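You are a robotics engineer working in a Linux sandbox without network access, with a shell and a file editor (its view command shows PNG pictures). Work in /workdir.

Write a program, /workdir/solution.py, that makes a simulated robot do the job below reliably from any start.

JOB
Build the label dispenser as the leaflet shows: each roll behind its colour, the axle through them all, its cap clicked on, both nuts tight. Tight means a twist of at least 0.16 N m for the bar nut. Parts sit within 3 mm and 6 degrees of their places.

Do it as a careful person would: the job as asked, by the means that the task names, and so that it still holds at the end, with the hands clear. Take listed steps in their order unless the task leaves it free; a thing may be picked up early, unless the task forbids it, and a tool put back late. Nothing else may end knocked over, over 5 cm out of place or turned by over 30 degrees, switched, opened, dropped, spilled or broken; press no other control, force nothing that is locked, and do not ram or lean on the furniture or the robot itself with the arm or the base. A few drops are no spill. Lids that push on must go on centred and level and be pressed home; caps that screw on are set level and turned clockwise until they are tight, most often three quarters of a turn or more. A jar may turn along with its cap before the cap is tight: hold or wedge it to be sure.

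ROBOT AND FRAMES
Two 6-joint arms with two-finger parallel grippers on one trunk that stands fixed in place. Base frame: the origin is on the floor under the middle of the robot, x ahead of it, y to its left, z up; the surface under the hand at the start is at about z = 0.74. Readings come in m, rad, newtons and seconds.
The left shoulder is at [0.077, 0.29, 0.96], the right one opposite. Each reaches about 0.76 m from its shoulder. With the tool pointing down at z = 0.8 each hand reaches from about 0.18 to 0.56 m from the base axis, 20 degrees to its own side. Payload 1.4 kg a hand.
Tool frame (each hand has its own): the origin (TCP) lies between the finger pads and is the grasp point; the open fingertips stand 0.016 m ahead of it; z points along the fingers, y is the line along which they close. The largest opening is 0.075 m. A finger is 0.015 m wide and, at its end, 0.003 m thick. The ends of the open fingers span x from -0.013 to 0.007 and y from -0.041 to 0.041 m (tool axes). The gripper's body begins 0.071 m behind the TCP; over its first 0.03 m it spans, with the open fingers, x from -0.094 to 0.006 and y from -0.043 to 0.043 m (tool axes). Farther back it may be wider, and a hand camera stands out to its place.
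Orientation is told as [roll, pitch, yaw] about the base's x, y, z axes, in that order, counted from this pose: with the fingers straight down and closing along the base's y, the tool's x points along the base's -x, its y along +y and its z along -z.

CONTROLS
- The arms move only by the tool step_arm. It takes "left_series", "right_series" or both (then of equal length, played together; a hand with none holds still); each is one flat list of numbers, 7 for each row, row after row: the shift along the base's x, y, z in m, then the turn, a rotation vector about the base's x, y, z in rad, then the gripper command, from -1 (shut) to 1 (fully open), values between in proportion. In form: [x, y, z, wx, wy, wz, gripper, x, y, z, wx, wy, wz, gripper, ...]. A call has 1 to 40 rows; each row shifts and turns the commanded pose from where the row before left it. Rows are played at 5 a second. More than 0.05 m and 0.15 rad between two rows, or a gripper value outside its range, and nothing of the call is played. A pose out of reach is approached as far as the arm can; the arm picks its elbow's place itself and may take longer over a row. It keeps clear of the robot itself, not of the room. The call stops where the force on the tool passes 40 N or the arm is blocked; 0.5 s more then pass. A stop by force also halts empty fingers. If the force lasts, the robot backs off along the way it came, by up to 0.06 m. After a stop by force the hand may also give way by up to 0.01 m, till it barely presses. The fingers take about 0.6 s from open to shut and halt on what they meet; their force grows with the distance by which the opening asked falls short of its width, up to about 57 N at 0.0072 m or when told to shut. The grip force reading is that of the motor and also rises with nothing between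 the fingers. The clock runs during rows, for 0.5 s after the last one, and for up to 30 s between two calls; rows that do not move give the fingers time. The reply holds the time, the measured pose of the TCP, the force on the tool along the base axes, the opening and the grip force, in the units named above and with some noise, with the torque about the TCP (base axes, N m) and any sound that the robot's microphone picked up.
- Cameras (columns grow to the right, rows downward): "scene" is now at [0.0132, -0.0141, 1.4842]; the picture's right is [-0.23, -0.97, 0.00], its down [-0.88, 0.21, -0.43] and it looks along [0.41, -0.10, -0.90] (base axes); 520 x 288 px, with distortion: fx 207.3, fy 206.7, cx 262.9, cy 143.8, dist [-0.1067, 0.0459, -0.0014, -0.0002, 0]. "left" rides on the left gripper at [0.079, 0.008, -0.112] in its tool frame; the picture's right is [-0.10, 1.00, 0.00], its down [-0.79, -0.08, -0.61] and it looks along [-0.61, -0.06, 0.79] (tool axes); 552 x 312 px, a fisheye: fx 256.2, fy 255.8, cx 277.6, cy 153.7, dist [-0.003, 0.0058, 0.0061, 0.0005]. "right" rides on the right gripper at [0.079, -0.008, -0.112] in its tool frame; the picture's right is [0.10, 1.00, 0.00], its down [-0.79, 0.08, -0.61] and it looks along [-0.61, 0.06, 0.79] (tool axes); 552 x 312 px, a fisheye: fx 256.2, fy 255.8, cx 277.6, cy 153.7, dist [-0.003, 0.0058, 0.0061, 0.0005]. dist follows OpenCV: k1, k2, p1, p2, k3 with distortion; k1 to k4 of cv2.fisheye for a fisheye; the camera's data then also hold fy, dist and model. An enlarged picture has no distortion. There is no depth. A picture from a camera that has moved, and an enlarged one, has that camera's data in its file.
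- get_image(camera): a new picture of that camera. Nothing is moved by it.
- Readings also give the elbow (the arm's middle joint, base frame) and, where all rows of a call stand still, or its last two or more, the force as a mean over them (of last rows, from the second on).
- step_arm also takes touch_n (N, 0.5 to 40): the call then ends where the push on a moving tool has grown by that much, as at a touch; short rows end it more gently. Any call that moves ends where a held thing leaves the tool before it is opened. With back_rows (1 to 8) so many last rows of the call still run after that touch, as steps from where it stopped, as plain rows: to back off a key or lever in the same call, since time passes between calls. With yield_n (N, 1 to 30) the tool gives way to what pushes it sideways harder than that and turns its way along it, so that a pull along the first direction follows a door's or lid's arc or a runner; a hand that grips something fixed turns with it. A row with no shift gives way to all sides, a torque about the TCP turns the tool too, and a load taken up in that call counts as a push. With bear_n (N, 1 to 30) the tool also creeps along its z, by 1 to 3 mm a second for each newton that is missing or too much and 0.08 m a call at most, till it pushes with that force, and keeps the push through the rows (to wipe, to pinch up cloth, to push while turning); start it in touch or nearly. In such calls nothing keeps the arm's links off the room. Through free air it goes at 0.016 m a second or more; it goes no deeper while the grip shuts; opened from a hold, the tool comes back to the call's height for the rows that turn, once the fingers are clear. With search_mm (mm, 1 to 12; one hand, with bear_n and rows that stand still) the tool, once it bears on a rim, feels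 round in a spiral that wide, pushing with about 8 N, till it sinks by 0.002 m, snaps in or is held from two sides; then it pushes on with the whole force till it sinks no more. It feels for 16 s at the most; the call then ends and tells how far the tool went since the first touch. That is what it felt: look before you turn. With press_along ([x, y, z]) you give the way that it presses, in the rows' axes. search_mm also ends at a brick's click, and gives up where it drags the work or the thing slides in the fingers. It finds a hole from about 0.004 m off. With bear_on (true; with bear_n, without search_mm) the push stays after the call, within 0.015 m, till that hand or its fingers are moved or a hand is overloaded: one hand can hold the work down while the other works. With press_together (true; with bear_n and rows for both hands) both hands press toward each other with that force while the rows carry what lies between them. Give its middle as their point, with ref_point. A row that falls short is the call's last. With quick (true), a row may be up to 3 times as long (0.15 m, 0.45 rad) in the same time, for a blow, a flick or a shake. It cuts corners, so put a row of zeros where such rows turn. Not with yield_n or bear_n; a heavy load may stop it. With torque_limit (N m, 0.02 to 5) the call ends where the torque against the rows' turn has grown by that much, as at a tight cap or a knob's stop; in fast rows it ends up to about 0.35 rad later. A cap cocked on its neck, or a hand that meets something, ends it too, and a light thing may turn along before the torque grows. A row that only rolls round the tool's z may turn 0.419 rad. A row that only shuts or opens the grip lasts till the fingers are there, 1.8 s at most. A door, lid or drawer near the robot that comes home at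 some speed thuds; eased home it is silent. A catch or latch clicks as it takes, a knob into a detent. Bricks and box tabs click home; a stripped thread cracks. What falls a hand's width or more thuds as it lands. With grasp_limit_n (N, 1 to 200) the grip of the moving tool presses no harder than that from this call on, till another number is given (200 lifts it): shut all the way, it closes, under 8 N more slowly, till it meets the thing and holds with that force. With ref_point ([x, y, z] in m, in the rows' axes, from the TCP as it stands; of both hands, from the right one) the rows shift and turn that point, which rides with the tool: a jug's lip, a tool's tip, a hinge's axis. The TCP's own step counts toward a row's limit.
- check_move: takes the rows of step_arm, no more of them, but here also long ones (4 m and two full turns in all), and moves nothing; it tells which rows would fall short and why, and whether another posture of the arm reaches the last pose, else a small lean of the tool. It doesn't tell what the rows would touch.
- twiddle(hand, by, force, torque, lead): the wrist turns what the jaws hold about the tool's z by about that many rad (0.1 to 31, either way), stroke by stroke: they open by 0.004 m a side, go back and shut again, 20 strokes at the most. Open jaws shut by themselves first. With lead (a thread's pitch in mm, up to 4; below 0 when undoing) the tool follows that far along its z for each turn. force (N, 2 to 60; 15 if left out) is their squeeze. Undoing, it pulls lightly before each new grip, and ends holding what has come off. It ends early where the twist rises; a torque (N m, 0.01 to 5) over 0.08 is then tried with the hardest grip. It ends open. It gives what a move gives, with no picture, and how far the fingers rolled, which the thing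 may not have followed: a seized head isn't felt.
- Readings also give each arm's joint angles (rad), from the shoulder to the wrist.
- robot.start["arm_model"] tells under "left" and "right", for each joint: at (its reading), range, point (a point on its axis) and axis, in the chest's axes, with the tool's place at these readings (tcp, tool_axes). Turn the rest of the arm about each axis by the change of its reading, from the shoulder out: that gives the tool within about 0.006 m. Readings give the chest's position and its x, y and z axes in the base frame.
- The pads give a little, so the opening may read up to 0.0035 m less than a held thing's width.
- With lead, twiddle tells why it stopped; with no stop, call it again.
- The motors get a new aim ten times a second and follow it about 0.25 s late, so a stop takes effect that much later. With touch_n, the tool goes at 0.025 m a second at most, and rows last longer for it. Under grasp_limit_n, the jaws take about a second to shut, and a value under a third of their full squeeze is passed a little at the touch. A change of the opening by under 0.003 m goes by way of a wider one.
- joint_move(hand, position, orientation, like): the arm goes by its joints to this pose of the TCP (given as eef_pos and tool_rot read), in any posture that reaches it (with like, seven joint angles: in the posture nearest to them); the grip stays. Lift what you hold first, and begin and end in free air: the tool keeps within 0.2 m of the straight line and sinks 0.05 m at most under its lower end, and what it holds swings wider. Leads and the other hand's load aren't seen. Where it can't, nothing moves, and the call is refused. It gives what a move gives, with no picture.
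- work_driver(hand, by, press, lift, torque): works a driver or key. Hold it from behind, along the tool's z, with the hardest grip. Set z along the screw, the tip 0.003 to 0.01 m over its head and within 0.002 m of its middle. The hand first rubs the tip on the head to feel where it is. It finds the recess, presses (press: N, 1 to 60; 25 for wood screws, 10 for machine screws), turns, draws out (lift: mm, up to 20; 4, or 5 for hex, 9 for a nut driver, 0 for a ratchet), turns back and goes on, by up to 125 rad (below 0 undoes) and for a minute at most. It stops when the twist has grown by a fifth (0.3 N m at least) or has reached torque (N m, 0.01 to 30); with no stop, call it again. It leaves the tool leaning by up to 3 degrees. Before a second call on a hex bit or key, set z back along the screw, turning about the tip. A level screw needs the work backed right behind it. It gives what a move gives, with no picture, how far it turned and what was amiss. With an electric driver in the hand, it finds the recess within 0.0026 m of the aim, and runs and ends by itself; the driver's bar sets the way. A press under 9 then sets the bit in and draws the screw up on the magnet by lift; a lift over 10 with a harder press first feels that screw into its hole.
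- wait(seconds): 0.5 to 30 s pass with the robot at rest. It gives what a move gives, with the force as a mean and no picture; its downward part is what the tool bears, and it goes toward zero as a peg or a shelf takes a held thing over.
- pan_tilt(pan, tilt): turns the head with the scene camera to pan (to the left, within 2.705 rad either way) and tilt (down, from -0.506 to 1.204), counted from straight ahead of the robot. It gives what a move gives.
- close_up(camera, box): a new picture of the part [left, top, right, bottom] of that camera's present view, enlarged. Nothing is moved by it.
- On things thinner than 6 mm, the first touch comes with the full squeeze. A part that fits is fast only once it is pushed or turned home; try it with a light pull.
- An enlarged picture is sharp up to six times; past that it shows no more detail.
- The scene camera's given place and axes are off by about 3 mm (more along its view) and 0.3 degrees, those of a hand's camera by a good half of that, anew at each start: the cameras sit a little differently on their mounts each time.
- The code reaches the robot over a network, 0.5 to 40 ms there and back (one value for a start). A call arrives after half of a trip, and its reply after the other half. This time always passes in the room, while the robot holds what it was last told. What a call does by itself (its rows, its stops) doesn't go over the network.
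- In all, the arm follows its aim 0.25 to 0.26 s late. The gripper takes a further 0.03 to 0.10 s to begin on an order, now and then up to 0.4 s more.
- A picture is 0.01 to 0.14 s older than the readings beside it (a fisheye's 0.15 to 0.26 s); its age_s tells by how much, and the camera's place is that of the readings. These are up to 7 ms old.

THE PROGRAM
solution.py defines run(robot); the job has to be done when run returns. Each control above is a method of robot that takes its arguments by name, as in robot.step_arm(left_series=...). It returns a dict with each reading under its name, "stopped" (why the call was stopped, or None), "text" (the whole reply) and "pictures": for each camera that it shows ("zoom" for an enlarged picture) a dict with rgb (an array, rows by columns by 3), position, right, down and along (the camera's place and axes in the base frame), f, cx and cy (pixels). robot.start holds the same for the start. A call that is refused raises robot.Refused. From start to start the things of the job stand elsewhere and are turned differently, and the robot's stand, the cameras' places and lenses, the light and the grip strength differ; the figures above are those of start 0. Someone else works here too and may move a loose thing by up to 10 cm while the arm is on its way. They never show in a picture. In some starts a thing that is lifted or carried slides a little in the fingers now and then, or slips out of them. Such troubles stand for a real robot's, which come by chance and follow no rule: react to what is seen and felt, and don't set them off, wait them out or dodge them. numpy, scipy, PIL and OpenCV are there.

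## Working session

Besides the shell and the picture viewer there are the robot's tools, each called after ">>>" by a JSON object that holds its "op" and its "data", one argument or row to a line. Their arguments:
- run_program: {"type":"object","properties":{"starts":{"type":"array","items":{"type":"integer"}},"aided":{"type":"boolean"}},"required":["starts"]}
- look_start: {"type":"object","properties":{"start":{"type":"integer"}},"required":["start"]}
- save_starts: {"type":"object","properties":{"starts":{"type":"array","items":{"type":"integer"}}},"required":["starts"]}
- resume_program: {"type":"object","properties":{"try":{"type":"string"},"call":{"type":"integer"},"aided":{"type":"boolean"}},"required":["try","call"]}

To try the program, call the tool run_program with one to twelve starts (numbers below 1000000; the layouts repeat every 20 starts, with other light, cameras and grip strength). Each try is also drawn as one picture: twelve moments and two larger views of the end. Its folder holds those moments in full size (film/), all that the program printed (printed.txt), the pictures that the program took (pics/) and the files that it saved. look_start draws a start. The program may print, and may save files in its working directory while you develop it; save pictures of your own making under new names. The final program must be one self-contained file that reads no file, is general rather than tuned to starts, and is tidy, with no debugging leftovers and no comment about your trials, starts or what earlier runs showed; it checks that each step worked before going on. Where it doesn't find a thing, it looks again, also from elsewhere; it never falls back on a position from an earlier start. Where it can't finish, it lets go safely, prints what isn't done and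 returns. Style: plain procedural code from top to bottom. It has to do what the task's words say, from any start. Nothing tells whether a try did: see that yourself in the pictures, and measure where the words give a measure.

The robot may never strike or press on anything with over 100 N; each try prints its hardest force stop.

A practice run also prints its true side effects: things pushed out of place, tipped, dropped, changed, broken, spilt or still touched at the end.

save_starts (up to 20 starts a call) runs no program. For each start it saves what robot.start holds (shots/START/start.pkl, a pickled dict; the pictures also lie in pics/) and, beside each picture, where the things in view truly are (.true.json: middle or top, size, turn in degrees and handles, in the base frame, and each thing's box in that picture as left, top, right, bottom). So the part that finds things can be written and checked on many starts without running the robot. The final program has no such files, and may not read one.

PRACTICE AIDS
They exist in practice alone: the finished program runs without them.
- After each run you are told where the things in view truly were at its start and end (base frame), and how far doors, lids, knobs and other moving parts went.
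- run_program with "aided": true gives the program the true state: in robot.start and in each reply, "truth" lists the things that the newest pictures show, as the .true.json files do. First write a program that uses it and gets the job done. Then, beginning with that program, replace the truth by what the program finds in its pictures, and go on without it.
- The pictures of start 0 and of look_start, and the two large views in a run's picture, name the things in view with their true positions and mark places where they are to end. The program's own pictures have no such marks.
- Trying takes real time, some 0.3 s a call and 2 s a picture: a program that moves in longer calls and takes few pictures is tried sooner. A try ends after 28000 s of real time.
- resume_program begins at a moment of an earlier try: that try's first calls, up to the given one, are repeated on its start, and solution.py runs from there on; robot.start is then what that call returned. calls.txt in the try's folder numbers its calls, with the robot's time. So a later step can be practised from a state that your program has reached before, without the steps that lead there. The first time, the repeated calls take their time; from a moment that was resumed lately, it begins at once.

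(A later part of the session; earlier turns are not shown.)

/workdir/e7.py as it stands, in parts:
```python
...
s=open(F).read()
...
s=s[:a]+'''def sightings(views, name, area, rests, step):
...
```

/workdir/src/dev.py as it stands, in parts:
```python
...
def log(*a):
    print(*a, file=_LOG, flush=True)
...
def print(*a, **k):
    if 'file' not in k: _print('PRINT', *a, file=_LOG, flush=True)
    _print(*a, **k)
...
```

```bash
cd /workdir; cp -r src src_bak10
for s in 351 131 128 353 305 121; do echo == $s; grep -E "^   (TRUE|sits roll)" runs/038_start$s/log.txt | cut -c1-200 | sed 's/\[(.*//' ; done; grep -n "^ROLL_\|^PLATE_\|^SLOT" src/b_shapes.py
```

```text
== 351
   TRUE plates +0/93/0 +0/93/0 +0/93/0 +0/93/0 +0/93/0 +0/93/0 +0/93/0  rolls +6/79/90 +6/79/90 -6/79/90 -6/79/90 +16/79/90 +16/79/90 
   sits roll 4 False [ -50.4  -197.44  -20.54   -0.08   -0.      0.18]
   sits roll 4 True [0.08 1.44 0.09 1.02 0.11 0.02]
   sits roll 2 False [  63.8  -264.56  -19.4     0.05   -0.      0.15]
   sits roll 2 True [ 0.05 -1.02  0.62 -0.49  0.   -0.12]
   sits roll 3 False [ -50.87 -311.18  -19.93   -0.25   -0.     -0.1 ]
   sits roll 3 True [ 0.09 -0.23  0.81 -0.37 -0.05 -0.24]
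   sits roll 6 False [  64.34 -209.15  -20.51   -0.09   -0.      0.03]
   sits roll 6 True [ 0.07  0.27  0.87 -0.9   0.08 -0.14]
   sits roll 1 False [ -50.64 -458.74  -19.69   -0.11   -0.      0.08]
   sits roll 1 True [-0.07 -1.81  1.08 -0.5   0.2  -0.38]
   sits roll 5 False [  64.2  -322.55  -20.13   -0.02   -0.      0.15]
   sits roll 5 True [-0.01  0.58  0.77  0.11 -0.03 -0.96]
   TRUE plates +0/93/0 -1/93/3 +0/93/0 +0/93/0 +0/93/0 +0/93/0 +0/93/0  rolls -2/1/90 -1/1/90 +0/1/90 +0/1/90 +0/1/90 +0/1/90 
   TRUE plates +0/93/0 -1/93/3 +0/93/0 +0/93/0 +0/93/0 +0/93/0 +0/93/0  rolls -2/1/90 -1/1/90 +0/1/90 +0/1/90 +0/1/90 +0/1/90 
   TRUE plates +0/93/0 -1/93/3 +0/93/0 +0/93/0 +0/93/0 +0/93/0 +1/93/2  rolls -2/1/90 -1/1/90 +0/1/90 +0/1/90 +0/1/90 +0/1/90 
   TRUE plates +0/93/0 -1/93/3 +0/93/0 +0/93/0 +0/93/0 +1/93/3 +1/93/2  rolls -2/1/90 -1/1/90 +0/1/90 +0/1/90 +0/1/90 +0/1/90 
   TRUE plates +0/93/0 -1/93/3 +0/93/0 +0/93/0 +1/93/2 +1/93/2 +0/93/0  rolls -2/1/90 -1/1/90 +0/1/90 +0/1/90 +0/1/90 +0/1/90 
   TRUE plates +0/93/0 -1/93/2 +0/93/0 +1/94/1 +0/93/0 +0/93/0 +0/93/0  rolls -2/1/90 -1/1/90 +0/1/90 +0/1/90 +0/1/90 +0/1/90 
   TRUE plates +0/93/0 +0/93/0 +0/93/0 +0/93/0 +1/93/0 +0/93/0 +2/93/4  rolls -2/1/90 -1/1/90 +0/1/90 +0/1/90 +1/1/90 +1/1/88 
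   TRUE plates +0/93/0 +0/93/0 +0/93/0 +0/93/0 +1/93/0 +0/93/0 +0/93/0  rolls -2/1/90 -1/1/90 +0/1/90 +0/1/90 +1/1/90 +0/1/90 
   TRUE plates +2/93/4 +0/93/0 +0/93/0 +0/93/0 +1/93/0 +0/93/0 +0/93/0  rolls -2/1/90 -1/1/90 +0/1/90 +0/1/90 +1/1/90 +0/1/90 
   TRUE plates +2/93/4 +0/93/0 +0/93/0 +0/93/0 +1/93/0 +0/93/0 +0/93/0  rolls -2/1/90 -1/1/90 +0/1/90 +0/1/90 +1/1/90 +0/1/90 
   TRUE plates -1/93/0 -1/93/0 +0/93/0 +0/93/0 +0/93/0 +0/93/0 +0/93/0  rolls -3/1/90 -2/1/90 -1/1/90 +0/1/90 +0/1/90 +0/1/90 
== 131
   TRUE plates +2/93/3 +0/93/0 +0/93/0 +0/93/0 +0/93/0 +0/93/0 +0/93/0  rolls +6/79/90 +6/79/90 -6/79/90 -6/79/90 +16/79/90 +16/79/90 
   sits roll 4 False [ -50.29 -197.53  -21.48   -0.08   -0.      0.12]
   sits roll 4 True [ 0.17  0.67  0.15  0.51 -0.01 -0.26]
   sits roll 2 False [  63.64 -264.75  -20.2     0.12   -0.      0.04]
   sits roll 2 True [-0.07 -0.71  0.34 -0.6   0.02 -0.31]
   sits roll 3 False [ -50.9  -311.36  -21.03   -0.12   -0.     -0.17]
   sits roll 3 True [ 0.1  -0.25  0.64 -0.5  -0.27  0.03]
   sits roll 6 False [  64.38 -209.42  -21.49   -0.05   -0.     -0.06]
   sits roll 6 True [-0.03 -0.37  0.4  -2.71  0.06 -0.13]
   sits roll 1 False [ -50.85 -458.71  -20.41    0.01   -0.      0.12]
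   sits roll 1 True [ 0.15 -0.61  0.65 -0.64 -0.17 -0.02]
   sits roll 5 False [  63.88 -322.57  -20.61   -0.09   -0.      0.09]
   sits roll 5 True [ 0.08  0.21  1.02  0.12 -0.27 -0.13]
   TRUE plates +1/93/2 +0/93/0 +0/93/0 +0/93/0 +0/93/0 +0/93/0 +0/93/0  rolls -1/1/90 -1/1/90 -1/1/90 +0/1/90 +0/1/90 +0/1/90 
   TRUE plates +0/93/0 +0/93/0 +0/93/0 +0/93/0 +0/93/0 +0/93/0 +0/93/0  rolls -1/1/90 -1/1/90 -1/1/90 +0/1/90 +0/1/90 +0/1/90 
   TRUE plates +0/93/0 +0/93/0 +0/93/0 +0/93/0 +0/93/0 +0/93/0 +1/94/2  rolls -1/1/90 -1/1/90 -1/1/90 +0/1/90 +0/1/90 +0/1/90 
   TRUE plates +0/93/0 +0/93/0 +0/93/0 +0/93/0 +0/93/0 +1/94/3 +1/94/2  rolls -1/1/90 -1/1/90 -1/1/90 +0/1/90 +1/1/90 +0/1/90 
   TRUE plates +0/93/0 +0/93/0 +0/93/0 +0/93/0 +1/93/2 +1/93/3 +0/93/0  rolls -1/1/90 -1/1/90 -1/1/90 +0/1/90 +1/1/90 +0/1/90 
   TRUE plates +0/93/0 +0/93/0 +0/93/0 -1/94/2 +0/93/1 +0/93/0 +0/93/1  rolls -1/1/90 -1/1/90 -1/1/90 +0/1/90 +1/1/90 +0/1/90 
   TRUE plates +0/93/0 +0/93/0 +1/93/1 +0/93/0 +0/93/0 +0/93/0 +0/93/1  rolls -1/1/90 -1/1/90 -1/1/90 +0/1/90 +1/1/90 +1/1/90 
   TRUE plates +0/93/0 +0/93/0 +0/93/0 +0/93/0 +0/93/0 +0/93/0 +0/93/0  rolls -1/1/90 -1/1/90 -1/1/90 +0/1/90 +1/1/90 +1/1/90 
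   TRUE plates +2/93/4 +0/93/0 +0/93/0 +0/93/0 +0/93/0 +0/93/0 +2/93/4  rolls -1/1/90 -1/1/90 -1/1/90 +0/1/90 +1/1/90 +2/1/89 
   TRUE plates +2/93/4 +0/93/0 +0/93/0 +0/93/0 +0/93/0 +0/93/0 +2/93/4  rolls -1/1/90 -1/1/90 -1/1/90 +0/1/90 +1/1/90 +2/1/89 
   TRUE plates -1/93/1 +0/93/0 -1/93/0 +0/93/0 +0/93/0 +0/93/0 +0/93/0  rolls -2/1/90 -1/1/90 -1/1/90 +0/1/90 +0/1/90 +1/1/90 
== 128
   TRUE plates +0/93/0 +0/93/0 +1/93/0 +0/93/0 +0/93/0 +1/93/0 +0/93/0  rolls +6/79/90 +6/79/90 -6/79/90 -6/79/90 +16/79/90 +16/79/90 
   sits roll 4 False [ -50.31 -197.28  -20.56   -0.08   -0.      0.04]
   sits roll 4 True [ 0.26 -0.54  1.08 -0.56 -0.21 -0.64]
   sits roll 2 False [  64.62 -265.2   -20.82   -0.14   -0.      0.13]
   sits roll 2 True [ 0.52 -0.15 -0.72  0.68 -0.42  1.75]
   sits roll 3 False [ -50.03 -311.99  -21.18   -0.24   -0.     -0.1 ]
   sits roll 3 True [ 0.12 -0.9   1.25 -0.56  0.07 -0.2 ]
   sits roll 6 False [  65.32 -209.93  -21.89   -0.11   -0.      0.02]
   sits roll 6 True [-0.05  0.3   0.98 -1.09  0.02 -0.45]
   sits roll 1 False [ -50.14 -459.53  -20.44   -0.16   -0.      0.14]
   sits roll 1 True [  0.95  -0.76  -0.65  -0.35 -15.03   0.29]
   sits roll 5 False [  65.03 -323.49  -21.06   -0.07   -0.      0.14]
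   sits roll 5 True [ 0.2  -1.19  1.29 -2.5   0.1  -0.38]
   TRUE plates +0/93/0 -2/93/4 +0/93/0 +0/93/0 +0/93/0 +0/93/0 +0/93/0  rolls -3/1/90 -2/1/90 -1/1/90 +0/1/90 -2/1/90 -1/1/90 
   TRUE plates +0/93/0 -2/93/4 +0/93/0 +0/93/0 +0/93/0 +0/93/0 +0/93/0  rolls -3/1/90 -2/1/90 -1/1/90 +0/1/90 -2/1/90 -1/1/90 
   TRUE plates +0/93/0 -2/93/4 +0/93/0 +0/93/0 +0/93/0 +0/93/0 +0/93/0  rolls -3/1/90 -2/1/90 +0/1/90 +0/1/90 -1/1/90 +0/1/90 
   TRUE plates +0/93/0 -2/93/4 +0/93/0 +0/93/0 +0/93/0 +0/93/0 +2/96/7  rolls -3/1/90 -2/1/90 +0/1/90 +0/1/90 -1/1/90 +1/1/90 
   TRUE plates +0/93/0 -2/93/4 +1/93/0 +0/93/0 +0/93/0 +1/96/4 +2/96/4  rolls -3/1/90 -2/1/90 +0/1/90 +0/1/90 +0/1/90 +1/1/90 
   TRUE plates +0/93/0 -2/93/4 +1/93/0 +1/93/1 +2/96/3 +2/95/2 +2/94/3  rolls -3/1/90 -2/1/90 +0/1/90 +1/1/90 +0/1/90 +1/1/90 
   TRUE plates +0/93/0 -2/93/4 +0/93/0 +2/95/3 +2/94/3 +2/93/2 +2/93/3  rolls -3/1/90 -2/1/90 +0/1/90 +1/1/90 +0/1/90 +1/1/90 
   TRUE plates +0/93/0 -2/93/4 +0/93/0 +0/94/2 +0/93/1 +0/93/0 +0/93/0  rolls -3/1/90 -2/1/90 +0/1/90 +1/1/90 +0/1/90 +1/1/90 
   TRUE plates +0/93/0 -1/93/4 +1/93/0 +0/93/0 +1/93/0 +0/93/0 +2/93/3  rolls -3/1/90 -1/1/90 +0/1/90 +1/1/90 +0/1/90 +1/1/90 
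   TRUE plates +1/93/0 +1/93/0 +1/93/0 +0/93/0 +1/93/0 +0/93/0 +0/93/0  rolls -2/1/90 -1/1/90 +0/1/90 +1/1/90 +0/1/90 +2/1/90 
   TRUE plates +2/93/4 +1/93/0 +1/93/0 +0/93/0 +1/93/0 +0/93/0 +1/93/1  rolls -2/1/90 -1/1/90 +0/1/90 +1/1/90 +0/1/90 +2/1/90 
   TRUE plates +2/93/4 +1/93/0 +1/93/0 +0/93/0 +1/93/0 +0/93/0 +1/93/1  rolls -2/1/90 -1/1/90 +0/1/90 +1/1/90 +0/1/90 +2/1/90 
   TRUE plates +0/93/1 +0/93/0 +0/93/0 +0/93/0 +0/93/0 +0/93/0 +0/93/0  rolls -2/1/90 -2/1/90 +0/1/90 +1/1/90 +0/1/90 +1/1/90 
== 353
   TRUE plates +1/93/0 +0/93/0 +0/93/0 +0/93/0 +0/93/0 +0/93/0 +0/93/0  rolls +6/79/90 +6/79/90 -6/79/90 -6/79/90 +16/79/90 +16/79/90 
   sits roll 4 False [ -51.   -197.14  -20.22    0.15   -0.      0.06]
   sits roll 4 True [  0.22   1.05   0.23   0.38 -15.35  -0.49]
   sits roll 2 False [  63.68 -264.96  -19.93    0.07   -0.      0.15]
   sits roll 2 True [ -0.02  -1.53   0.85  -0.3  -15.21  -0.12]
   sits roll 3 False [ -50.35 -311.58  -21.06   -0.21   -0.      0.15]
   sits roll 3 True [  0.05  -0.45  -0.03  -0.3  -14.97   0.03]
   sits roll 6 False [  63.73 -208.83  -20.26   -0.09   -0.      0.13]
   sits roll 6 True [ 0.13  0.67  0.41  0.18  0.16 -0.43]
   sits roll 1 False [ -50.69 -459.04  -20.24   -0.09   -0.     -0.02]
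   sits roll 1 True [ -0.12  -0.77   0.39  -0.17 -15.06   0.06]
   sits roll 5 False [  63.35 -322.4   -19.6    -0.03   -0.      0.08]
   sits roll 5 True [ -0.33   0.04  -0.08  -0.34 -15.11  -0.14]
   TRUE plates +1/93/0 -1/93/4 +0/93/0 +1/93/0 +0/93/0 +0/93/0 +0/93/0  rolls -1/1/90 -1/1/90 -1/1/90 +1/1/90 +0/1/90 +1/1/90 
   TRUE plates +1/93/0 -1/93/4 +0/93/0 +1/93/0 +0/93/0 +0/93/0 +0/93/0  rolls -1/1/90 -1/1/90 -1/1/90 +1/1/90 +0/1/90 +1/1/90 
   TRUE plates +1/93/0 -1/93/4 +0/93/0 +1/93/0 +0/93/0 +0/93/0 +2/93/3  rolls -1/1/90 -1/1/90 -1/1/90 +1/1/90 +0/1/90 +1/1/90 
   TRUE plates +1/93/0 -1/93/4 +0/93/0 +1/93/0 +0/93/0 +1/93/2 +2/93/3  rolls -1/1/90 -1/1/90 -1/1/90 +1/1/90 +0/1/90 +1/1/90 
   TRUE plates +1/93/0 -1/93/4 +0/93/0 +1/93/0 +0/93/0 +0/93/0 +2/93/4  rolls -1/1/90 -1/1/90 -1/1/90 +1/1/90 +0/1/90 +2/1/89 
   TRUE plates +1/93/0 -1/93/4 +0/93/0 +0/93/0 +0/93/0 +0/93/0 +2/93/3  rolls -1/1/90 -1/1/90 +0/1/90 +1/1/90 +0/1/90 +1/1/90 
   TRUE plates +1/93/0 -1/93/4 +0/93/0 -1/94/2 +0/93/1 +0/93/0 +0/93/0  rolls -1/1/90 -1/1/90 +0/1/90 +1/1/90 +0/1/90 +1/1/90 
   TRUE plates +1/93/0 -1/93/4 +1/93/1 +1/93/0 +1/93/1 +1/93/1 +2/93/3  rolls -1/1/90 -1/1/90 +0/1/90 +1/1/90 +0/1/90 +1/1/90 
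   TRUE plates +1/93/0 +1/93/0 +1/93/0 +1/93/0 +0/93/0 +2/93/2 +2/93/3  rolls -1/1/90 -1/1/90 +0/1/90 +1/1/90 +0/1/90 +2/1/90 
   TRUE plates +1/93/0 +1/93/0 +1/93/0 +1/93/0 +0/93/0 +1/93/0 +2/93/3  rolls -1/1/90 -1/1/90 +0/1/90 +1/1/90 +0/1/90 +2/1/90 
   TRUE plates +1/93/0 +1/93/0 +1/93/0 +1/93/0 +0/93/0 +1/93/0 +2/93/3  rolls -1/1/90 -1/1/90 +0/1/90 +1/1/90 +0/1/90 +2/1/90 
   TRUE plates +1/93/0 +1/93/0 +1/93/0 +1/93/0 +0/93/0 +1/93/0 +2/93/3  rolls -1/1/90 -1/1/90 +0/1/90 +1/1/90 +0/1/90 +2/1/90 
   TRUE plates -2/93/4 +0/93/0 +0/93/0 +0/93/0 +0/93/0 +0/93/0 +1/93/1  rolls -2/1/90 -1/1/90 +0/1/90 +0/1/90 +0/1/90 +1/1/90 
== 305
   TRUE plates +0/93/0 +0/93/0 +0/93/0 +0/93/0 +0/93/0 +0/93/0 +0/93/0  rolls +6/79/90 +6/79/90 -6/79/90 -6/79/90 +16/79/90 +16/79/90 
   sits roll 4 False [ -50.08 -197.62  -21.45   -0.     -0.      0.18]
   sits roll 4 True [ 0.25  0.19  0.68 -0.07 -0.01 -0.62]
   sits roll 2 False [  64.41 -265.22  -20.67    0.09   -0.      0.11]
   sits roll 2 True [ 0.12 -0.46  0.51 -0.35 -0.11 -0.32]
   sits roll 3 False [ -50.19 -311.74  -21.25   -0.02   -0.     -0.01]
   sits roll 3 True [ -0.01  -0.23   0.61  -0.45 -15.05  -0.31]
   sits roll 6 False [  64.57 -209.38  -21.02    0.01   -0.      0.01]
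   sits roll 6 True [ 0.14  0.08  0.94 -0.01 -0.34 -0.82]
   sits roll 1 False [ -50.55 -459.08  -20.05   -0.02   -0.      0.19]
   sits roll 1 True [ -0.29  -1.44   0.82  -0.54 -14.84  -0.23]
   sits roll 5 False [  64.2  -322.92  -20.43    0.06    0.      0.2 ]
   sits roll 5 True [ 0.07 -0.19  0.72 -0.26  0.1  -0.31]
   TRUE plates +0/93/0 -1/93/3 +0/93/0 +0/93/0 +0/93/0 +0/93/0 +0/93/0  rolls -2/1/90 -1/1/90 +0/1/90 +0/1/90 +0/1/90 +0/1/90 
   TRUE plates +0/93/0 -1/93/3 +0/93/0 +0/93/0 +0/93/0 +0/93/0 +0/93/0  rolls -2/1/90 -1/1/90 +0/1/90 +0/1/90 +0/1/90 +0/1/90 
   TRUE plates +0/93/0 -1/93/3 +0/93/0 +0/93/0 +0/93/0 +0/93/0 +1/93/1  rolls -2/1/90 -1/1/90 +0/1/90 +0/1/90 +0/1/90 +0/1/90 
   TRUE plates +0/93/0 -1/93/3 +0/93/0 +0/93/0 +0/93/0 +1/93/2 +0/93/0  rolls -2/1/90 -1/1/90 +0/1/90 +0/1/90 +0/1/90 +0/1/90 
   TRUE plates +0/93/0 -1/93/3 +0/93/0 +0/93/0 +0/93/0 +0/93/0 +0/93/0  rolls -2/1/90 -1/1/90 +0/1/90 +0/1/90 +0/1/90 +0/1/90 
   TRUE plates +0/93/0 -1/93/3 +0/93/0 +1/93/2 +0/93/0 +0/93/0 +0/93/0  rolls -2/1/90 -1/1/90 +0/1/90 +0/1/90 +0/1/90 +0/1/90 
   TRUE plates +0/93/0 -1/93/3 +0/93/0 +1/94/1 +0/93/1 +0/93/0 +0/93/1  rolls -2/1/90 -1/1/90 +0/1/90 +0/1/90 +0/1/90 +0/1/90 
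   TRUE plates +0/93/0 -1/93/2 +1/93/1 +0/93/0 +0/93/0 +0/93/0 +2/93/4  rolls -2/1/90 -1/1/90 +0/1/90 +0/1/90 +0/1/90 +1/1/88 
   TRUE plates +0/93/0 +0/93/0 +0/93/0 +0/93/0 +0/93/0 +0/93/0 +0/93/0  rolls -2/1/90 -1/1/90 +0/1/90 +0/1/90 +0/1/90 +1/1/90 
   TRUE plates +2/93/4 +1/93/0 +0/93/0 +0/93/0 +1/93/0 +0/93/0 +2/93/5  rolls -2/1/90 -1/1/90 +0/1/90 +0/1/90 +0/1/90 +2/1/88 
   TRUE plates +2/93/4 +1/93/0 +0/93/0 +0/93/0 +1/93/0 +0/93/0 +2/93/5  rolls -2/1/90 -1/1/90 +0/1/90 +0/1/90 +0/1/90 +2/1/88 
   TRUE plates +0/93/0 +0/93/0 +0/93/0 +0/93/0 +0/93/0 +0/93/0 +1/93/1  rolls -2/1/90 -1/1/90 +0/1/90 +0/1/90 +0/1/90 +1/1/90 
== 121
   TRUE plates +0/93/0 +0/93/0 +0/93/0 +2/93/3 +0/93/0 +0/93/0 -0/93/0  rolls +6/79/90 +6/79/90 -6/79/90 -6/79/90 +16/79/90 +16/79/90 
   sits roll 4 False [ -49.3  -197.8   -21.98    0.02    0.      0.17]
   sits roll 4 True [ 0.23 -1.    0.99 -0.63 -0.02 -0.46]
   sits roll 2 False [  65.05 -264.98  -21.04    0.03    0.      0.33]
   sits roll 2 True [ 0.04 -0.18  0.88 -0.42 -0.17 -0.27]
   sits roll 3 False [ -49.67 -311.71  -21.04   -0.21   -0.      0.05]
   sits roll 3 True [-0.23 -0.73  1.83 -0.57  0.13 -0.14]
   sits roll 6 False [  65.24 -209.29  -21.28   -0.21   -0.      0.04]
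   sits roll 6 True [-0.11 -0.65  1.2   0.01  0.18 -0.24]
   sits roll 1 False [ -49.71 -459.23  -20.24   -0.32   -0.      0.34]
   sits roll 1 True [-0.11 -0.19  0.9  -0.62 -0.09 -0.43]
   sits roll 5 False [  65.11 -322.78  -20.76   -0.31   -0.      0.32]
   sits roll 5 True [-0.19 -0.38  0.9  -0.85  0.15 -1.35]
   TRUE plates +0/93/0 +0/93/0 +0/93/0 +0/93/0 +0/93/0 +0/93/0 -0/93/0  rolls -1/1/90 +0/1/90 +0/1/90 -1/1/90 +0/1/90 +0/1/90 
   TRUE plates +0/93/0 +0/93/0 +0/93/0 +0/93/0 +0/93/0 +0/93/0 -0/93/0  rolls -1/1/90 +0/1/90 +0/1/90 -1/1/90 +0/1/90 +0/1/90 
   TRUE plates +0/93/0 +0/93/0 +0/93/0 +0/93/0 +0/93/0 +0/93/0 +2/93/3  rolls -1/1/90 +0/1/90 +0/1/90 -1/1/90 +0/1/90 +1/1/89 
   TRUE plates +0/93/0 +0/93/0 +0/93/0 +0/93/0 +0/93/0 +1/93/2 +1/93/3  rolls -1/1/90 +0/1/90 +0/1/90 -1/1/90 +0/1/90 +1/1/90 
   TRUE plates +0/93/0 +0/93/0 +0/93/0 +0/93/0 +0/93/0 +0/93/0 +1/93/3  rolls -1/1/90 +0/1/90 +0/1/90 -1/1/90 +0/1/90 +1/1/90 
   TRUE plates +0/93/0 +0/93/0 +0/93/0 +0/93/0 +0/93/0 +0/93/0 +1/93/3  rolls -1/1/90 +0/1/90 +0/1/90 -1/1/90 +0/1/90 +1/1/90 
   TRUE plates +0/93/0 +0/93/0 +0/93/0 -1/94/3 -1/93/1 +0/93/0 -1/93/1  rolls -1/1/90 +0/1/90 +0/1/90 -1/1/90 +0/1/90 +1/1/90 
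   TRUE plates +0/93/0 +0/93/0 +0/93/0 +0/93/0 +0/93/0 +0/93/0 +2/93/3  rolls -1/1/90 +0/1/90 +0/1/90 -1/1/90 +0/1/90 +1/1/90 
   TRUE plates +0/93/0 +1/93/2 +0/93/0 +0/93/0 +0/93/0 +1/93/2 +2/93/3  rolls +0/1/90 +0/1/90 +0/1/90 -1/1/90 +0/1/90 +1/1/90 
   TRUE plates +2/93/4 +0/93/0 +0/93/0 +0/93/0 +0/93/0 +0/93/0 +2/93/5  rolls +0/1/90 +0/1/90 +0/1/90 -1/1/90 +0/1/90 +2/1/88 
   TRUE plates +2/93/4 +0/93/0 +0/93/0 +0/93/0 +0/93/0 +0/93/0 +2/93/5  rolls +0/1/90 +0/1/90 +0/1/90 -1/1/90 +0/1/90 +2/1/88 
   TRUE plates +0/93/1 +0/93/0 +0/93/0 +0/93/0 +0/93/0 +0/93/0 +1/93/1  rolls +0/1/90 +0/1/90 +0/1/90 -1/1/90 +0/1/90 +2/1/90 
7:SLOT_PITCH, SLOT_DEPTH = 0.034, 0.014
10:PLATE_RADIUS, PLATE_FOOT, PLATE_HALF, PLATE_HOLE = 0.028, 0.044, 0.0025, 0.0063
13:ROLL_RADIUS, ROLL_HALF = 0.027, 0.012
```

```bash
cd /workdir; sed -n 260,480p src/h_handling.py
```

```text
def side_views(hand, name):
    """Views of a part from the cameras that watch a hand set it down."""
    return [look(camera, corners_of(name), 0.015) for camera in [OTHER[hand]] + ["scene"] * (name == "bar")]


def check_seat(hand, seat):
    """Finds the base anew from a hand that holds a part over a seat; returns the view."""
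    around = apply(where("base"), seat[:3, 3] * (1, 1, 0) + box((-0.07, 0.045), (-0.05, 0.05), (0,)))
    view = look(hand, np.vstack([around, corners_of(ARMS[hand]["holds"])]), 0.003)
    fit("base", [view])
    return view


def check_hold(hand, seat, thorough=False):
    """Finds the seat and the held part anew; in doubt, with more cameras than the hand's own."""
    name, view = ARMS[hand]["holds"], check_seat(hand, seat)
    if thorough or not fit(name, [view], 0.65):
        fit_held(hand, [view] + side_views(hand, name), 2 if thorough else 0.5)


def height_over(name, seat):
    return where(name, "base")[2, 3] - seat[2, 3]


def feel_along(hand, direction, distance, give=0.005, step=0.004):
    """Moves till the hand lags by the give, or pushes as hard, and eases off; tells whether it met something."""
    ends = [reading_for(hand, shifted(where(hand), length * direction))[0] for length in (0, 0.02)]
    direction = unit(ends[1][:3, 3] - ends[0][:3, 3])
    start, lag, pushes = ARMS[hand]["read"][:3, 3], 0.0, []
    while (ARMS[hand]["read"][:3, 3] - start) @ direction < distance - 0.001:
        before = ARMS[hand]["read"][:3, 3]
        length = min(step, distance - (before - start) @ direction + 0.002)
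        shift_hand(hand, length * direction, 0.003)
        lag = max(0.0, 0.9 * lag + length - (ARMS[hand]["read"][:3, 3] - before) @ direction)
        pushes.append(-direction @ ROBOT["last"][hand + "_wrist_force"])
        if max(lag, (pushes[-1] - min(pushes)) / ARM_STIFFNESS) > give:
            shift_hand(hand, -max(lag - 0.001, 0) * direction)
            return True
    return False


def set_down(hand, goal):
    """Takes what a hand holds to a tool pose, feeling for the ground there, and lets go of it."""
    travel(hand, goal)
    feel_along(hand, -Z, where(hand)[2, 3] - goal[2, 3] + 0.008, 0.004, 0.005)
    let_go(hand, CLEARANCE)
    rise(hand)


def line_up(hand, seat, height):
    """Steers the held part to just over a height above its seat."""
    check_hold(hand, seat, thorough=True)
    move(hand, tool_for(hand, seat, height + 0.007), 0.02)
    steer(hand, lambda: tool_for(hand, seat, height + 0.003), lambda: check_hold(hand, seat), 0.0008, 3)


def lower_roll(hand, seat, draw):
    """Lowers a roll between its plates. If one leans into the way, the roll's touch draws it aside."""
    name = ARMS[hand]["holds"]
    if feel_along(hand, -Z, height_over(name, seat) - 0.018, step=0.006):
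        shift_hand(hand, draw * where("base")[:3, 1], 0.003)
        return
    steer(hand, lambda: tool_for(hand, seat, 0.015), lambda: check_hold(hand, seat), 0.0015, 2)
    if not feel_along(hand, -Z, height_over(name, seat) - 0.002):
        steer(hand, lambda: tool_for(hand, seat, 0.0012), lambda: fit(name, [check_seat(hand, seat)], 0.65), 0.0009)


def place(hand, seat):
    """Sets the held part on a seat of the base."""
    name = ARMS[hand]["holds"]
    entry = ENTRY[FRAMES[name]["kind"]]
    travel(hand, tool_for(hand, seat))
    watch(OTHER[hand])
    for aside, draw in ((0, 0.007), (0, -0.007), (0.001, 0.01), (-0.001, -0.01)):
        line_up(hand, shifted(seat, aside * Y), entry)
        if name in ROLLS:
            lower_roll(hand, seat, draw)
        else:
            feel_along(hand, -Z, height_over(name, seat) + 0.006)
        check_hold(hand, seat)
        if height_over(name, seat) < 0.007:
            return
        shift_hand(hand, (entry + 0.025 - height_over(name, seat)) * Z)
    raise Trouble(f"the {name} does not go into its seat")
```

```bash
cd /workdir; cat src/j_assembly.py
```

```text
# ---------------------------------------------------------------- the steps of the leaflet

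BAR_TOP = WASHER_HEIGHT + BAR_HEIGHT
BAR_SEAT = pose((STUD_X, 0, BAR_TOP - BAR_HEIGHT / 2))
STUDS = {"left": pose((STUD_X, STUD_Y, BAR_TOP)), "right": pose((STUD_X, -STUD_Y, BAR_TOP))}
SLOTS = [pose((0, index * SLOT_PITCH, AXLE_HEIGHT)) for index in range(3, -4, -1)]
AXLE_DRAG = 0.0005   # by which the axle takes the rolls along
CRADLES = [shifted(slot, -(SLOT_PITCH / 2 + AXLE_DRAG) * Y) for slot in SLOTS[:-1]]
AXLE_PLAY = 0.001
AXLE_SEAT = shifted(SLOTS[-1], (AXLE_HALF - KNOB_LENGTH - PLATE_HALF - AXLE_PLAY / 2) * Y)
CAP_SEAT = shifted(AXLE_SEAT, (AXLE_HALF - 0.002) * Y) @ ALONG_Y
FIRST_FEED = 0.135   # how far the axle is fed in before the hand moves to its knob
NUT_START = 0.0065   # height over the bar at which a nut rests on the stud's thread
NUT_GRIP_FORCE, NUT_TORQUE = 42, 0.2
CAP_FORCE = 24       # the hardest push on the cap
CAP_RELAYS = [pose((0.08, y, CAP_HALF - BASE_HEIGHT)) for y in (0.2, 0.28)]


def check_rest(hand, name):
    """Looks where a part has come to rest on the base."""
    views = [look(hand, corners_of(name), 0.04)]
    fit("base", views)
    views += side_views(hand, name) if name != "cap" else []
    if not refit(name, views, np.diag([0.001, 0.001, 0.002, 0.02, 0.02, 0.02])):
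        FRAMES[name]["lost"] = True
        raise Trouble(f"the {name} is not where it was put")


def leave(hand):
    name = ARMS[hand]["holds"]
    let_go(hand)
    rise(hand)
    check_rest(hand, name)


def fetch(name, seat, relays=(), grips=None, hands=HANDS, onward=0.0):
    """Picks a part up with a grip that suits its seat; tells the hand and the seat as it is to be taken."""
    kind = FRAMES[name]["kind"]
    for _ in range(6):
        if FRAMES[name]["parent"] not in HANDS:
            take(name, plan_route(name, seat, free(relays), grips or GRIPS[kind], hands, onward) or plan_turn(name))
        hand = FRAMES[name]["parent"]
        plan = ARMS[hand]["plan"]
        rise(hand)
        if "spot" in plan:
            set_down(hand, plan["spot"] @ where(hand, name))
            find(name)
        elif "relay" in plan:
            place(hand, plan["end"])
            leave(hand)
        else:
            return hand, plan["end"]
    raise Trouble(f"the {name} gets no nearer to its place")


def sits(name, seat, tolerance=0.003):
    """Whether a part rests at a seat, with its axis the right way."""
    if FRAMES[name]["lost"] or FRAMES[name]["parent"] in HANDS:
        return False
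    now, axis = where(name, "base"), 2 if FRAMES[name]["kind"] in ("nut", "cap") else 1
    along = abs(now[:3, axis] @ seat[:3, axis]) > np.cos(np.radians(6))
    return along and np.linalg.norm((now[:3, 3] - seat[:3, 3]) * (1, 1, 0.6)) < tolerance


def put_in(name, seat, relays=()):
    """Sets the bar, a plate or a roll in its place."""
    if FRAMES[name]["lost"]:
        find(name, free([seat, *relays]))
    if not sits(name, seat, 0.002):
        hand, end = fetch(name, seat, relays)
        place(hand, end)
        leave(hand)
    if not sits(name, seat, 0.0025 if name in ROLLS else 0.003):
        raise Trouble(f"the {name} does not sit right")
    set_frame(name, "base", seat, [0.0005, 0.001, 0.0005, 0.02, 0.005, 0.01])


def over_stud(hand, yaw, height, grip=GRIPS["nut"][0][1]):
    """The tool pose that holds a nut over the stud of a hand's side."""
    return where("base") @ STUDS[hand] @ pose(height * Z, turn(yaw * Z)) @ grip


def check_nut(name, hand):
    view = look(hand, apply(where("base"), STUDS[hand][:3, 3]), 0.06)
    fit("base", [view])
    if not fit(name, [view]):
        FRAMES[name]["lost"] = True
        raise Trouble(f"the {name} has left its stud")


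def start_nut(name, hand, yaw):
    """Leaves a hand gripping a nut that is on the stud of its side."""
    stud = STUDS[hand]
    relays = [shifted(stud, (y - stud[1, 3]) * Y) for y in (0, 0.04, -0.04, 0.08, -0.08)]
    if FRAMES[name]["lost"]:
        find(name, [shifted(stud, height * Z) for height in (0, NUT_START)] + free(relays))
    if sits(name, shifted(stud, NUT_START / 2 * Z), 0.004):
        start = where("base") @ stud @ pose(height_over(name, stud) * Z, turn(yaw * Z))
        take(name, {"hand": hand, "grip": GRIPS["nut"][0][1], "width": 0.024, "start": start})
    else:
        fetch(name, shifted(stud, NUT_START * Z), relays, GRIPS["nut"][:1], [hand])
        place(hand, stud @ pose(NUT_START * Z, turn(yaw * Z)))


def wind_up(hand, way, friction):
    """Turns on along a way, a little at a time, till the nut resists well; tells the twist beyond friction."""
    for step in itertools.pairwise(way[:6]):
        follow(hand, step, settle=3)
        twist = ROBOT["last"][hand + "_moment"][2] - friction
        if twist > 1.2 * NUT_TORQUE:
            break
    return twist


def screw_on(name, hand):
    """Turns a nut clockwise onto the stud of a hand's side, stroke by stroke, till it is tight."""
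    yaws = np.array([yaw for yaw in np.arange(3, -3, -0.13) if reading_for(hand, over_stud(hand, yaw, 0))[2] > 0.2])
    if len(yaws) < 10:
        raise Trouble(f"the {hand} hand cannot turn the {name}")
    start_nut(name, hand, yaws[2])
    stroke, grip, height = yaws[2:], where(hand, name), min(height_over(name, STUDS[hand]), NUT_START)
    release(hand, "base")
    free_twists = []
    for _ in range(30):
        heights = height + (stroke - stroke[0]) / (2 * np.pi) * NUT_PITCH
        way = [over_stud(hand, yaw, level, grip) for yaw, level in zip(stroke, heights)]
        stopped = follow(hand, way[:-2], torque_limit=NUT_TORQUE, grasp_limit_n=NUT_GRIP_FORCE)
        now = np.argmin([np.linalg.norm(difference(tool, where(hand))[3:]) for tool in way[:-2]])
        if not stopped:
            free_twists.append(ROBOT["last"][hand + "_moment"][2])
        twist = wind_up(hand, way[now:], np.median(free_twists or [0.05])) if stopped and height < 0.0025 else 0
        set_opening(hand, 0.036)
        set_frame(name, "base", shifted(STUDS[hand], heights[now] * Z), [0.0003, 0.0003, 0.001, 0.02, 0.02, 0.001])
        check_nut(name, hand)
        height = height_over(name, STUDS[hand])
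        if height < 0.0015 and twist > NUT_TORQUE:
            rise(hand)
            return
        back = [over_stud(hand, yaw, height) for yaw in yaws[yaws >= stroke[now]][::-1]]
        nudge(hand, back[0])
        follow(hand, back)
        steer(hand, lambda: over_stud(hand, yaws[0], height), lambda: check_nut(name, hand), 0.001, 2)
        set_opening(hand, 0, grasp_limit_n=NUT_GRIP_FORCE)
        stroke, grip = yaws, GRIPS["nut"][0][1]
    raise Trouble(f"the {name} does not get tight")


def check_end(hand, cameras, slide):
    """Finds anew the base's end on a hand's side, and the axle or cap that the hand holds there."""
    name, side = ARMS[hand]["holds"], 1 if hand == "left" else -1
    end = box((BASE_FRONT, BASE_BACK), (side * 0.09, side * BASE_HALF), (0,))
    part = apply(where(name), [(0, -AXLE_HALF, 0), (0, 0, 0)]) if name == "axle" else corners_of(name)
    views = [look(camera, np.vstack([apply(where("base"), end), part])) for camera in cameras]
    for camera, view in zip(cameras, views):
        if camera in HANDS:
            fit("base", [view])
    fit_held(hand, views, slide)


def check_axle(second="scene"):
    check_end("right", ("right", second), 0.5)


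def check_cap():
    check_end("left", ("left", "scene"), 1)


def axle_at():
    """How far the axle's middle is to the left of the base's."""
    return where("axle", "base")[1, 3]


def in_line(y):
    """The axle's pose when it lies along the plates' holes with its middle at y."""
    rotation = where("axle", "base")[:3, :3]
    return pose((0, y, AXLE_HEIGHT), turn(shortest_turn(rotation[:, 1], Y)) @ rotation)


def feed_axle(end):
    """Slides the held axle on to a place, keeping the hand in line so that the axle does not bind."""
    along = where("base")[:3, 1]
    for _ in range(12):
        if axle_at() > end - 0.0012:
            return True
        distance = min(end - axle_at(), 0.034)
        nudge("right", tool_for("right", in_line(axle_at())))
        if feel_along("right", along, distance, 0.007, 0.007):
            shift_hand("right", -0.009 * along)
        check_axle()
    return False


def start_axle():
    """Feeds the axle in from the right by its shaft, till it rests in the plates by itself."""
    before = shifted(SLOTS[-1], -(AXLE_HALF + 0.008) * Y)
    seat = fetch("axle", before, hands=["right"], onward=FIRST_FEED + 0.003)[1]
    travel("right", tool_for("right", seat))
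    travel("left", viewpoint("left", apply(where("base"), (0, -0.15, AXLE_HEIGHT)), 0.33, -0.5, 0.5))
    observe_base("left")
    check_end("right", ("right", "left"), 3)
    move("right", tool_for("right", shifted(seat, -0.008 * Y), 0.004), 0.02)
    steer("right", lambda: tool_for("right", seat), lambda: check_axle("left"), 0.001, 8)
    travel("left", PARK["left"])
    if not feed_axle(before[1, 3] + FIRST_FEED):
        raise Trouble("the axle does not slide through")
    let_go("right")
    rise("right")


def is_threaded():
    """Whether the axle lies in the hole of the right end plate."""
    x, y, z = apply(where("base", "axle"), SLOTS[-1][:3, 3])
    return not FRAMES["axle"]["lost"] and np.hypot(x, z) < 0.01 and abs(y) < AXLE_HALF + 0.004


def push_axle_home():
    """Takes the axle through all plates and rolls; the right hand stays on its knob."""
    if FRAMES["axle"]["lost"]:
        find("axle", [pose((0, y, AXLE_HEIGHT)) for y in np.arange(-0.13, 0.005, 0.01)])
    if not is_threaded():
        start_axle()
    set_frame("axle", "base", pose((0, axle_at(), AXLE_HEIGHT)), [0.001, 0.002, 0.001, 0.01, 0, 0.01])
    now = where("axle", "base")
    plan = plan_route("axle", now, (), GRIPS["knob"], ["right"], max(AXLE_SEAT[1, 3] - now[1, 3], 0.001))
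    if not plan:
        raise Trouble("the right hand cannot get at the axle's knob")
    take("axle", {**plan, "start": where("base") @ plan["end"]})
    check_axle()
    if not feed_axle(AXLE_SEAT[1, 3] + AXLE_PLAY / 2):
        raise Trouble("the axle does not slide home")


def press_cap(distance):
    """Moves the cap onto the axle's tip, then presses with both hands till it clicks; tells whether it did."""
    along = where("base")[:3, 1]
    ROBOT["heard"], presses = "", 0
    feel_along("left", -along, distance, 0.003, 0.003)
    while "snap" not in ROBOT["heard"] and presses < 16 and along @ ROBOT["last"]["left_wrist_force"] < CAP_FORCE:
        shift_hand("right", 0.001 * along)
        shift_hand("left", -0.0015 * along)
        presses += 1
    if presses:
        shift_hand("left", 0.00075 * presses * along)
        shift_hand("right", -0.001 * presses * along)
        shift_hand("left", 0.00075 * presses * along)
    return "snap" in ROBOT["heard"] and "pop" not in ROBOT["heard"]


def click_cap():
    """Clicks the cap onto the axle's tip while the right hand holds the knob, then centres the axle."""
    if FRAMES["cap"]["lost"]:
        find("cap", [CAP_SEAT])
    if not ARMS["right"]["holds"]:
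        push_axle_home()
    before = shifted(fetch("cap", CAP_SEAT, CAP_RELAYS, hands=["left"])[1], 0.022 * Y)
    travel("left", tool_for("left", before))
    check_end("left", ("left", "scene"), 3)
    move("left", tool_for("left", shifted(before, 0.006 * Y), 0.004), 0.02)
    steer("left", lambda: tool_for("left", before), check_cap, 0.001, 8)
    if not press_cap(0.025):
        raise Trouble("the cap does not click on")
    leave("left")
    for _ in range(3):
        miss = CAP_SEAT[1, 3] - where("cap", "base")[1, 3]
        if abs(miss) > 0.0008:
            shift_hand("right", np.clip(miss, -0.003, 0.003) * where("base")[:3, 1])
            check_rest("left", "cap")
    let_go("right")
    rise("right")
    check_rest("left", "cap")
    if "pop" in ROBOT["heard"] or not sits("cap", CAP_SEAT, 0.004):
        FRAMES["cap"]["lost"] = True
        raise Trouble("the cap has not stayed on")
```

```bash
cd /workdir; cat > rs.py <<'E'
import re,glob,sys,numpy as np
np.set_printoptions(precision=1,suppress=True,linewidth=200,formatter={'float':lambda v:f'{v:+.1f}'})
A=[];B=[];E=[];H=[]
for d in sorted(sum([glob.glob(f'runs/{r}_*') for r in sys.argv[1:]],[])):
    L=open(d+'/log.txt').read().split('\n')
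    T=[l for l in L if l.startswith('   TRUE')]
    if len(T)<4: continue
    def parse(l):
        p,r=l.split('[')[0].split('rolls'); f=lambda s:[float(x.split('/')[0]) for x in s.split() if '/' in x]
        return f(p),f(r)
    (p0,r0),(p1,r1)=parse(T[1]),parse(T[-1])
    if len(r0)!=6 or len(r1)!=6 or len(p1)!=7: continue
    est={};held={};last=None
    for l in L:
        if l.startswith('      at'): last=float(l.split('[')[1].split()[1])
        m=re.match(r'   sits roll (\d) True \[(.*)\]',l)
        if m: est[int(m[1])]=float(m[2].split()[1])-0.5; held[int(m[1])]=last-0.5
    if len(est)<6: continue
    e=np.array([est[k] for k in range(1,7)]); h=np.array([held[k] for k in range(1,7)])
    A.append(np.array(r0)-np.median(p0)); B.append(np.array(r1)-np.mean(p1[1:6])); E.append(e); H.append(h)
    print(d[5:],'placed',A[-1],'est',e,'end',B[-1],'plates',np.array(p1))
for n,M in (('placed',A),('est',E),('held',H),('end',B),('placed-est',np.array(A)-E)): print(n,np.mean(M,0),np.std(M,0))
E
python rs.py 038; grep -n "roll" src/g_planning.py | head -20
```

```text
038_start121 placed [-1.0 +0.0 +0.0 -1.0 +0.0 +0.0] est [-0.7 -0.7 -1.2 -1.5 -0.9 -1.1] end [+0.0 +0.0 +0.0 -1.0 +0.0 +2.0] plates [+0.0 +0.0 +0.0 +0.0 +0.0 +0.0 +1.0]
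038_start127 placed [-1.0 -1.0 +0.0 +0.0 +0.0 +0.0] est [-0.9 -0.8 -0.9 -0.6 -1.3 -1.5] end [-0.2 -1.2 -0.2 -0.2 -0.2 +0.8] plates [+0.0 +0.0 +0.0 +0.0 +1.0 +0.0 -0.0]
038_start128 placed [-3.0 -2.0 -1.0 +0.0 -2.0 -1.0] est [-1.3 -0.7 -1.4 -1.0 -1.7 -0.2] end [-2.0 -2.0 +0.0 +1.0 +0.0 +1.0] plates [+0.0 +0.0 +0.0 +0.0 +0.0 +0.0 +0.0]
038_start131 placed [-1.0 -1.0 -1.0 +0.0 +0.0 +0.0] est [-1.1 -1.2 -0.8 +0.2 -0.3 -0.9] end [-1.8 -0.8 -0.8 +0.2 +0.2 +1.2] plates [-1.0 +0.0 -1.0 +0.0 +0.0 +0.0 +0.0]
038_start303 placed [-1.0 +0.0 -1.0 -1.0 -1.0 +1.0] est [-1.4 -0.7 -1.4 -1.1 -1.2 +0.1] end [-1.2 -0.2 -1.2 -1.2 -1.2 +1.8] plates [+0.0 +0.0 +0.0 +0.0 +1.0 +0.0 +1.0]
038_start305 placed [-2.0 -1.0 +0.0 +0.0 +0.0 +0.0] est [-1.9 -1.0 -0.7 -0.3 -0.7 -0.4] end [-2.0 -1.0 +0.0 +0.0 +0.0 +1.0] plates [+0.0 +0.0 +0.0 +0.0 +0.0 +0.0 +1.0]
038_start315 placed [+0.0 +1.0 -1.0 -1.0 +0.0 -1.0] est [-0.2 +0.4 -0.8 -1.0 -0.2 -1.6] end [+0.2 +0.2 -0.8 -0.8 -0.8 -0.8] plates [+0.0 -0.0 +1.0 +1.0 +1.0 +1.0 +1.0]
038_start340 placed [-1.0 -1.0 -1.0 +0.0 +0.0 +0.0] est [-1.3 -1.2 -1.7 -0.5 -0.8 -1.1] end [-0.6 -0.6 -0.6 +0.4 +0.4 +1.4] plates [+0.0 -2.0 +0.0 +0.0 +0.0 +0.0 -0.0]
038_start351 placed [-2.0 -1.0 +0.0 +0.0 +0.0 +0.0] est [-2.3 -1.5 -0.7 +0.9 +0.1 -0.2] end [-2.8 -1.8 -0.8 +0.2 +0.2 +0.2] plates [-1.0 -1.0 +0.0 +0.0 +0.0 +0.0 +0.0]
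038_start353 placed [-1.0 -1.0 -1.0 +1.0 +0.0 +1.0] est [-1.3 -2.0 -0.9 +0.6 -0.5 +0.2] end [-2.0 -1.0 +0.0 +0.0 +0.0 +1.0] plates [-2.0 +0.0 +0.0 +0.0 +0.0 +0.0 +1.0]
038_start365 placed [-1.0 -1.0 -1.0 +0.0 +0.0 +0.0] est [-0.8 -1.1 -1.2 +0.3 -1.2 -0.9] end [-1.0 -1.0 -1.0 +0.0 +0.0 +2.0] plates [-1.0 +0.0 +0.0 +0.0 +0.0 +0.0 +0.0]
038_start375 placed [+0.0 +0.0 +0.0 +0.0 +1.0 +1.0] est [-0.7 -1.1 -0.7 +0.0 +0.2 +0.2] end [-0.8 -0.8 +0.2 -0.8 +0.2 +2.2] plates [+0.0 +1.0 +1.0 +1.0 +1.0 +0.0 +1.0]
placed [-1.2 -0.7 -0.6 -0.2 -0.2 +0.1] [+0.8 +0.7 +0.5 +0.6 +0.7 +0.6]
est [-1.2 -1.0 -1.0 -0.3 -0.7 -0.6] [+0.5 +0.6 +0.3 +0.7 +0.6 +0.6]
held [-0.4 -0.9 -0.9 -0.5 -0.7 -0.5] [+0.8 +0.4 +0.3 +0.5 +0.4 +0.4]
end [-1.2 -0.8 -0.4 -0.2 -0.1 +1.2] [+0.9 +0.6 +0.5 +0.6 +0.4 +0.8]
placed-est [+0.0 +0.3 +0.5 +0.2 +0.5 +0.7] [+0.6 +0.6 +0.4 +0.5 +0.5 +0.6]
18:              "nut": spins(Z, 24), "cap": spins(Z, 24), "axle": spins(Y, 24), "roll": spins(Y, 24)}
30:    "roll": [(abs(pitch + 0.3), side @ tip_at((0, -0.0065 - 0.018 * pitch, -0.009), downward(np.pi / 2, pitch)),
59:                "roll": grips_all_round(0, (0.004,), 2 * ROLL_RADIUS, np.pi / 2),
61:LEANS = [downward(0, pitch) for pitch in np.arange(-6, 5) * 0.13] + [downward(0, 0, roll) for roll in (-0.85, 0.85)]
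```

```bash
cd /workdir; n=$(grep -n ">> put_in roll 1" runs/038_start351/log.txt | cut -d: -f1); m=$(grep -n "sits roll 1 True" runs/038_start351/log.txt | cut -d: -f1); sed -n "$((m-42)),${m}p" runs/038_start351/log.txt | cut -c1-175
```

```text
   fit604 roll 1 ['r'] ok 0.933 120 0.612 moved [ 0.  -0.1  0.1  0.   0.  -0. ]
      at [ 0.39 -0.25 63.44 -0.34 -0.22 -0.5 ]
#837 t=1119.7 step_arm right n=3 d=[-0.31  0.21 -5.48  0.34  0.22  0.5 ]  p [0.333, -0.0778, 0.8621] F [-0.2, -1.3, 0.7] M [-0.02, 0.03, 0.0] gap 0.0527 
   fit605 base ['r'] ok 1 55 0.839 moved [-0.2 -0.1  0.1 -0.1  0.   0.1]
   fit606 roll 1 ['r'] ok 0.95 121 0.418 moved [ 0. -0.  0.  0.  0. -0.]
      at [-0.14 -0.41 57.65 -0.35 -0.12 -0.25]
   steer -> 0.41
>> feel_along right . 0.03964588207670773
#839 t=1121.3 step_arm right n=4 d=[-0.01  0.02 -6.    0.    0.    0.  ]  p [0.3334, -0.0787, 0.8559] F [0.4, 0.3, 2.2] M [-0.01, 0.07, -0.05] gap 0.0527 
#840 t=1122.6 step_arm right n=4 d=[-0.01  0.02 -6.    0.    0.    0.  ]  p [0.3328, -0.0784, 0.8498] F [0.0, -0.8, 0.7] M [0.02, 0.02, -0.02] gap 0.0527 
#841 t=1124.0 step_arm right n=4 d=[-0.01  0.02 -6.    0.    0.    0.  ]  p [0.3329, -0.0779, 0.8435] F [0.2, 0.5, 1.4] M [-0.01, 0.02, 0.02] gap 0.0527 
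#842 t=1125.3 step_arm right n=4 d=[-0.01  0.02 -6.    0.    0.    0.  ]  p [0.333, -0.0788, 0.8377] F [0.2, -0.7, 1.1] M [-0.04, 0.08, -0.04] gap 0.0527 
#843 t=1126.7 step_arm right n=4 d=[-0.01  0.02 -6.    0.    0.    0.  ]  p [0.3334, -0.0787, 0.8314] F [-0.3, -0.4, 2.1] M [-0.01, 0.02, -0.01] gap 0.0527 
#844 t=1128.0 step_arm right n=4 d=[-0.01  0.02 -6.    0.    0.    0.  ]  p [0.3334, -0.0786, 0.825] F [1.0, 0.6, 0.6] M [-0.01, 0.0, -0.02] gap 0.0527 
#845 t=1129.1 step_arm right n=3 d=[-0.01  0.01 -4.37  0.    0.    0.  ]  p [0.3334, -0.0778, 0.8213] F [-0.3, 0.7, 0.7] M [-0.04, 0.0, -0.01] gap 0.0527 
   feel_along -> False
>> steer right . . 0.0015 2
   fit607 base ['r'] ok 1 50 0.676 moved [-0.7 -0.   0.1 -0.   0.1  0. ]
   fit608 roll 1 ['r'] ok 0.922 77 0.324 moved [ 0. -0.  0.  0. -0.  0.]
      at [ 0.1  -0.32 16.75 -0.31 -0.15 -0.05]
   steer -> 0.89
>> feel_along right . 0.014746707752261614
#847 t=1130.5 step_arm right n=3 d=[-0.01  0.01 -4.    0.    0.    0.  ]  p [0.3341, -0.0783, 0.8171] F [0.2, -0.4, 1.4] M [-0.03, 0.05, -0.06] gap 0.0527 
#848 t=1131.7 step_arm right n=3 d=[-0.01  0.01 -4.    0.    0.    0.  ]  p [0.3333, -0.0784, 0.813] F [0.2, 0.0, 2.1] M [-0.03, 0.05, 0.0] gap 0.0527 
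#849 t=1132.8 step_arm right n=3 d=[-0.01  0.01 -4.    0.    0.    0.  ]  p [0.3329, -0.0785, 0.8091] F [-0.2, -0.4, 1.1] M [-0.05, 0.05, -0.02] gap 0.0527 
#850 t=1133.9 step_arm right n=3 d=[-0.01  0.01 -4.    0.    0.    0.  ]  p [0.3327, -0.0785, 0.8057] F [0.1, -0.4, 1.1] M [-0.03, 0.03, -0.04] gap 0.0527 
   feel_along -> False
>> steer right . . 0.0009
   fit609 base ['r'] ok 1 21 0.0707 moved [-0.1 -0.  -0.  -0.   0.  -0. ]
   fit610 roll 1 ['r'] ok 0.797 59 0.81 moved [ 0.  -0.   0.   0.1 -0.   0. ]
#852 t=1135.1 step_arm right n=2 d=[ 0.38  1.28 -0.3   0.27  0.13  0.06]  p [0.3332, -0.0784, 0.8049] F [-3.4, -2.3, 3.1] M [0.05, -0.09, 0.03] gap 0.0527 
   fit611 base ['r'] ok 1 21 0.273 moved [-0.2 -0.1 -0.1 -0.   0.  -0. ]
   fit612 roll 1 ['r'] ok 0.714 56 0.625 moved [ 0. -0.  0.  0. -0. -0.]
   steer -> 0.79
   fit613 base ['r'] ok 1 21 0.242 moved [ 0. -0. -0.  0.  0. -0.]
   fit614 roll 1 ['r'] ok 0.764 55 0.672 moved [ 0. -0.  0.  0. -0. -0.]
      at [-0.11 -0.8   0.83 -0.41  0.2  -0.07]
>> leave right
#855 t=1137.1 step_arm right n=2 d=[0. 0. 0. 0. 0. 0.]  p [0.3332, -0.0783, 0.8053] F [-0.1, -0.1, -0.4] M [-0.01, 0.0, 0.02] gap 0.0649 
#856 t=1138.7 step_arm right n=5 d=[ 0.    0.   55.11  0.    0.    0.  ]  p [0.3336, -0.077, 0.857] F [0.1, 0.4, -2.5] M [-0.02, -0.03, 0.05] gap 0.0649 
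   fit615 base ['r'] ok 1 78 0.914 moved [-0.1  1.4  0.3  0.1 -0.   0.1]
   fit616 roll 1 ['r', 'l'] ok 0.908 131 1.89 moved [ 0.1 -1.4  0.4 -0.   0.  -0.3]
   sits roll 1 True [-0.07 -1.81  1.08 -0.5   0.2  -0.38]
```

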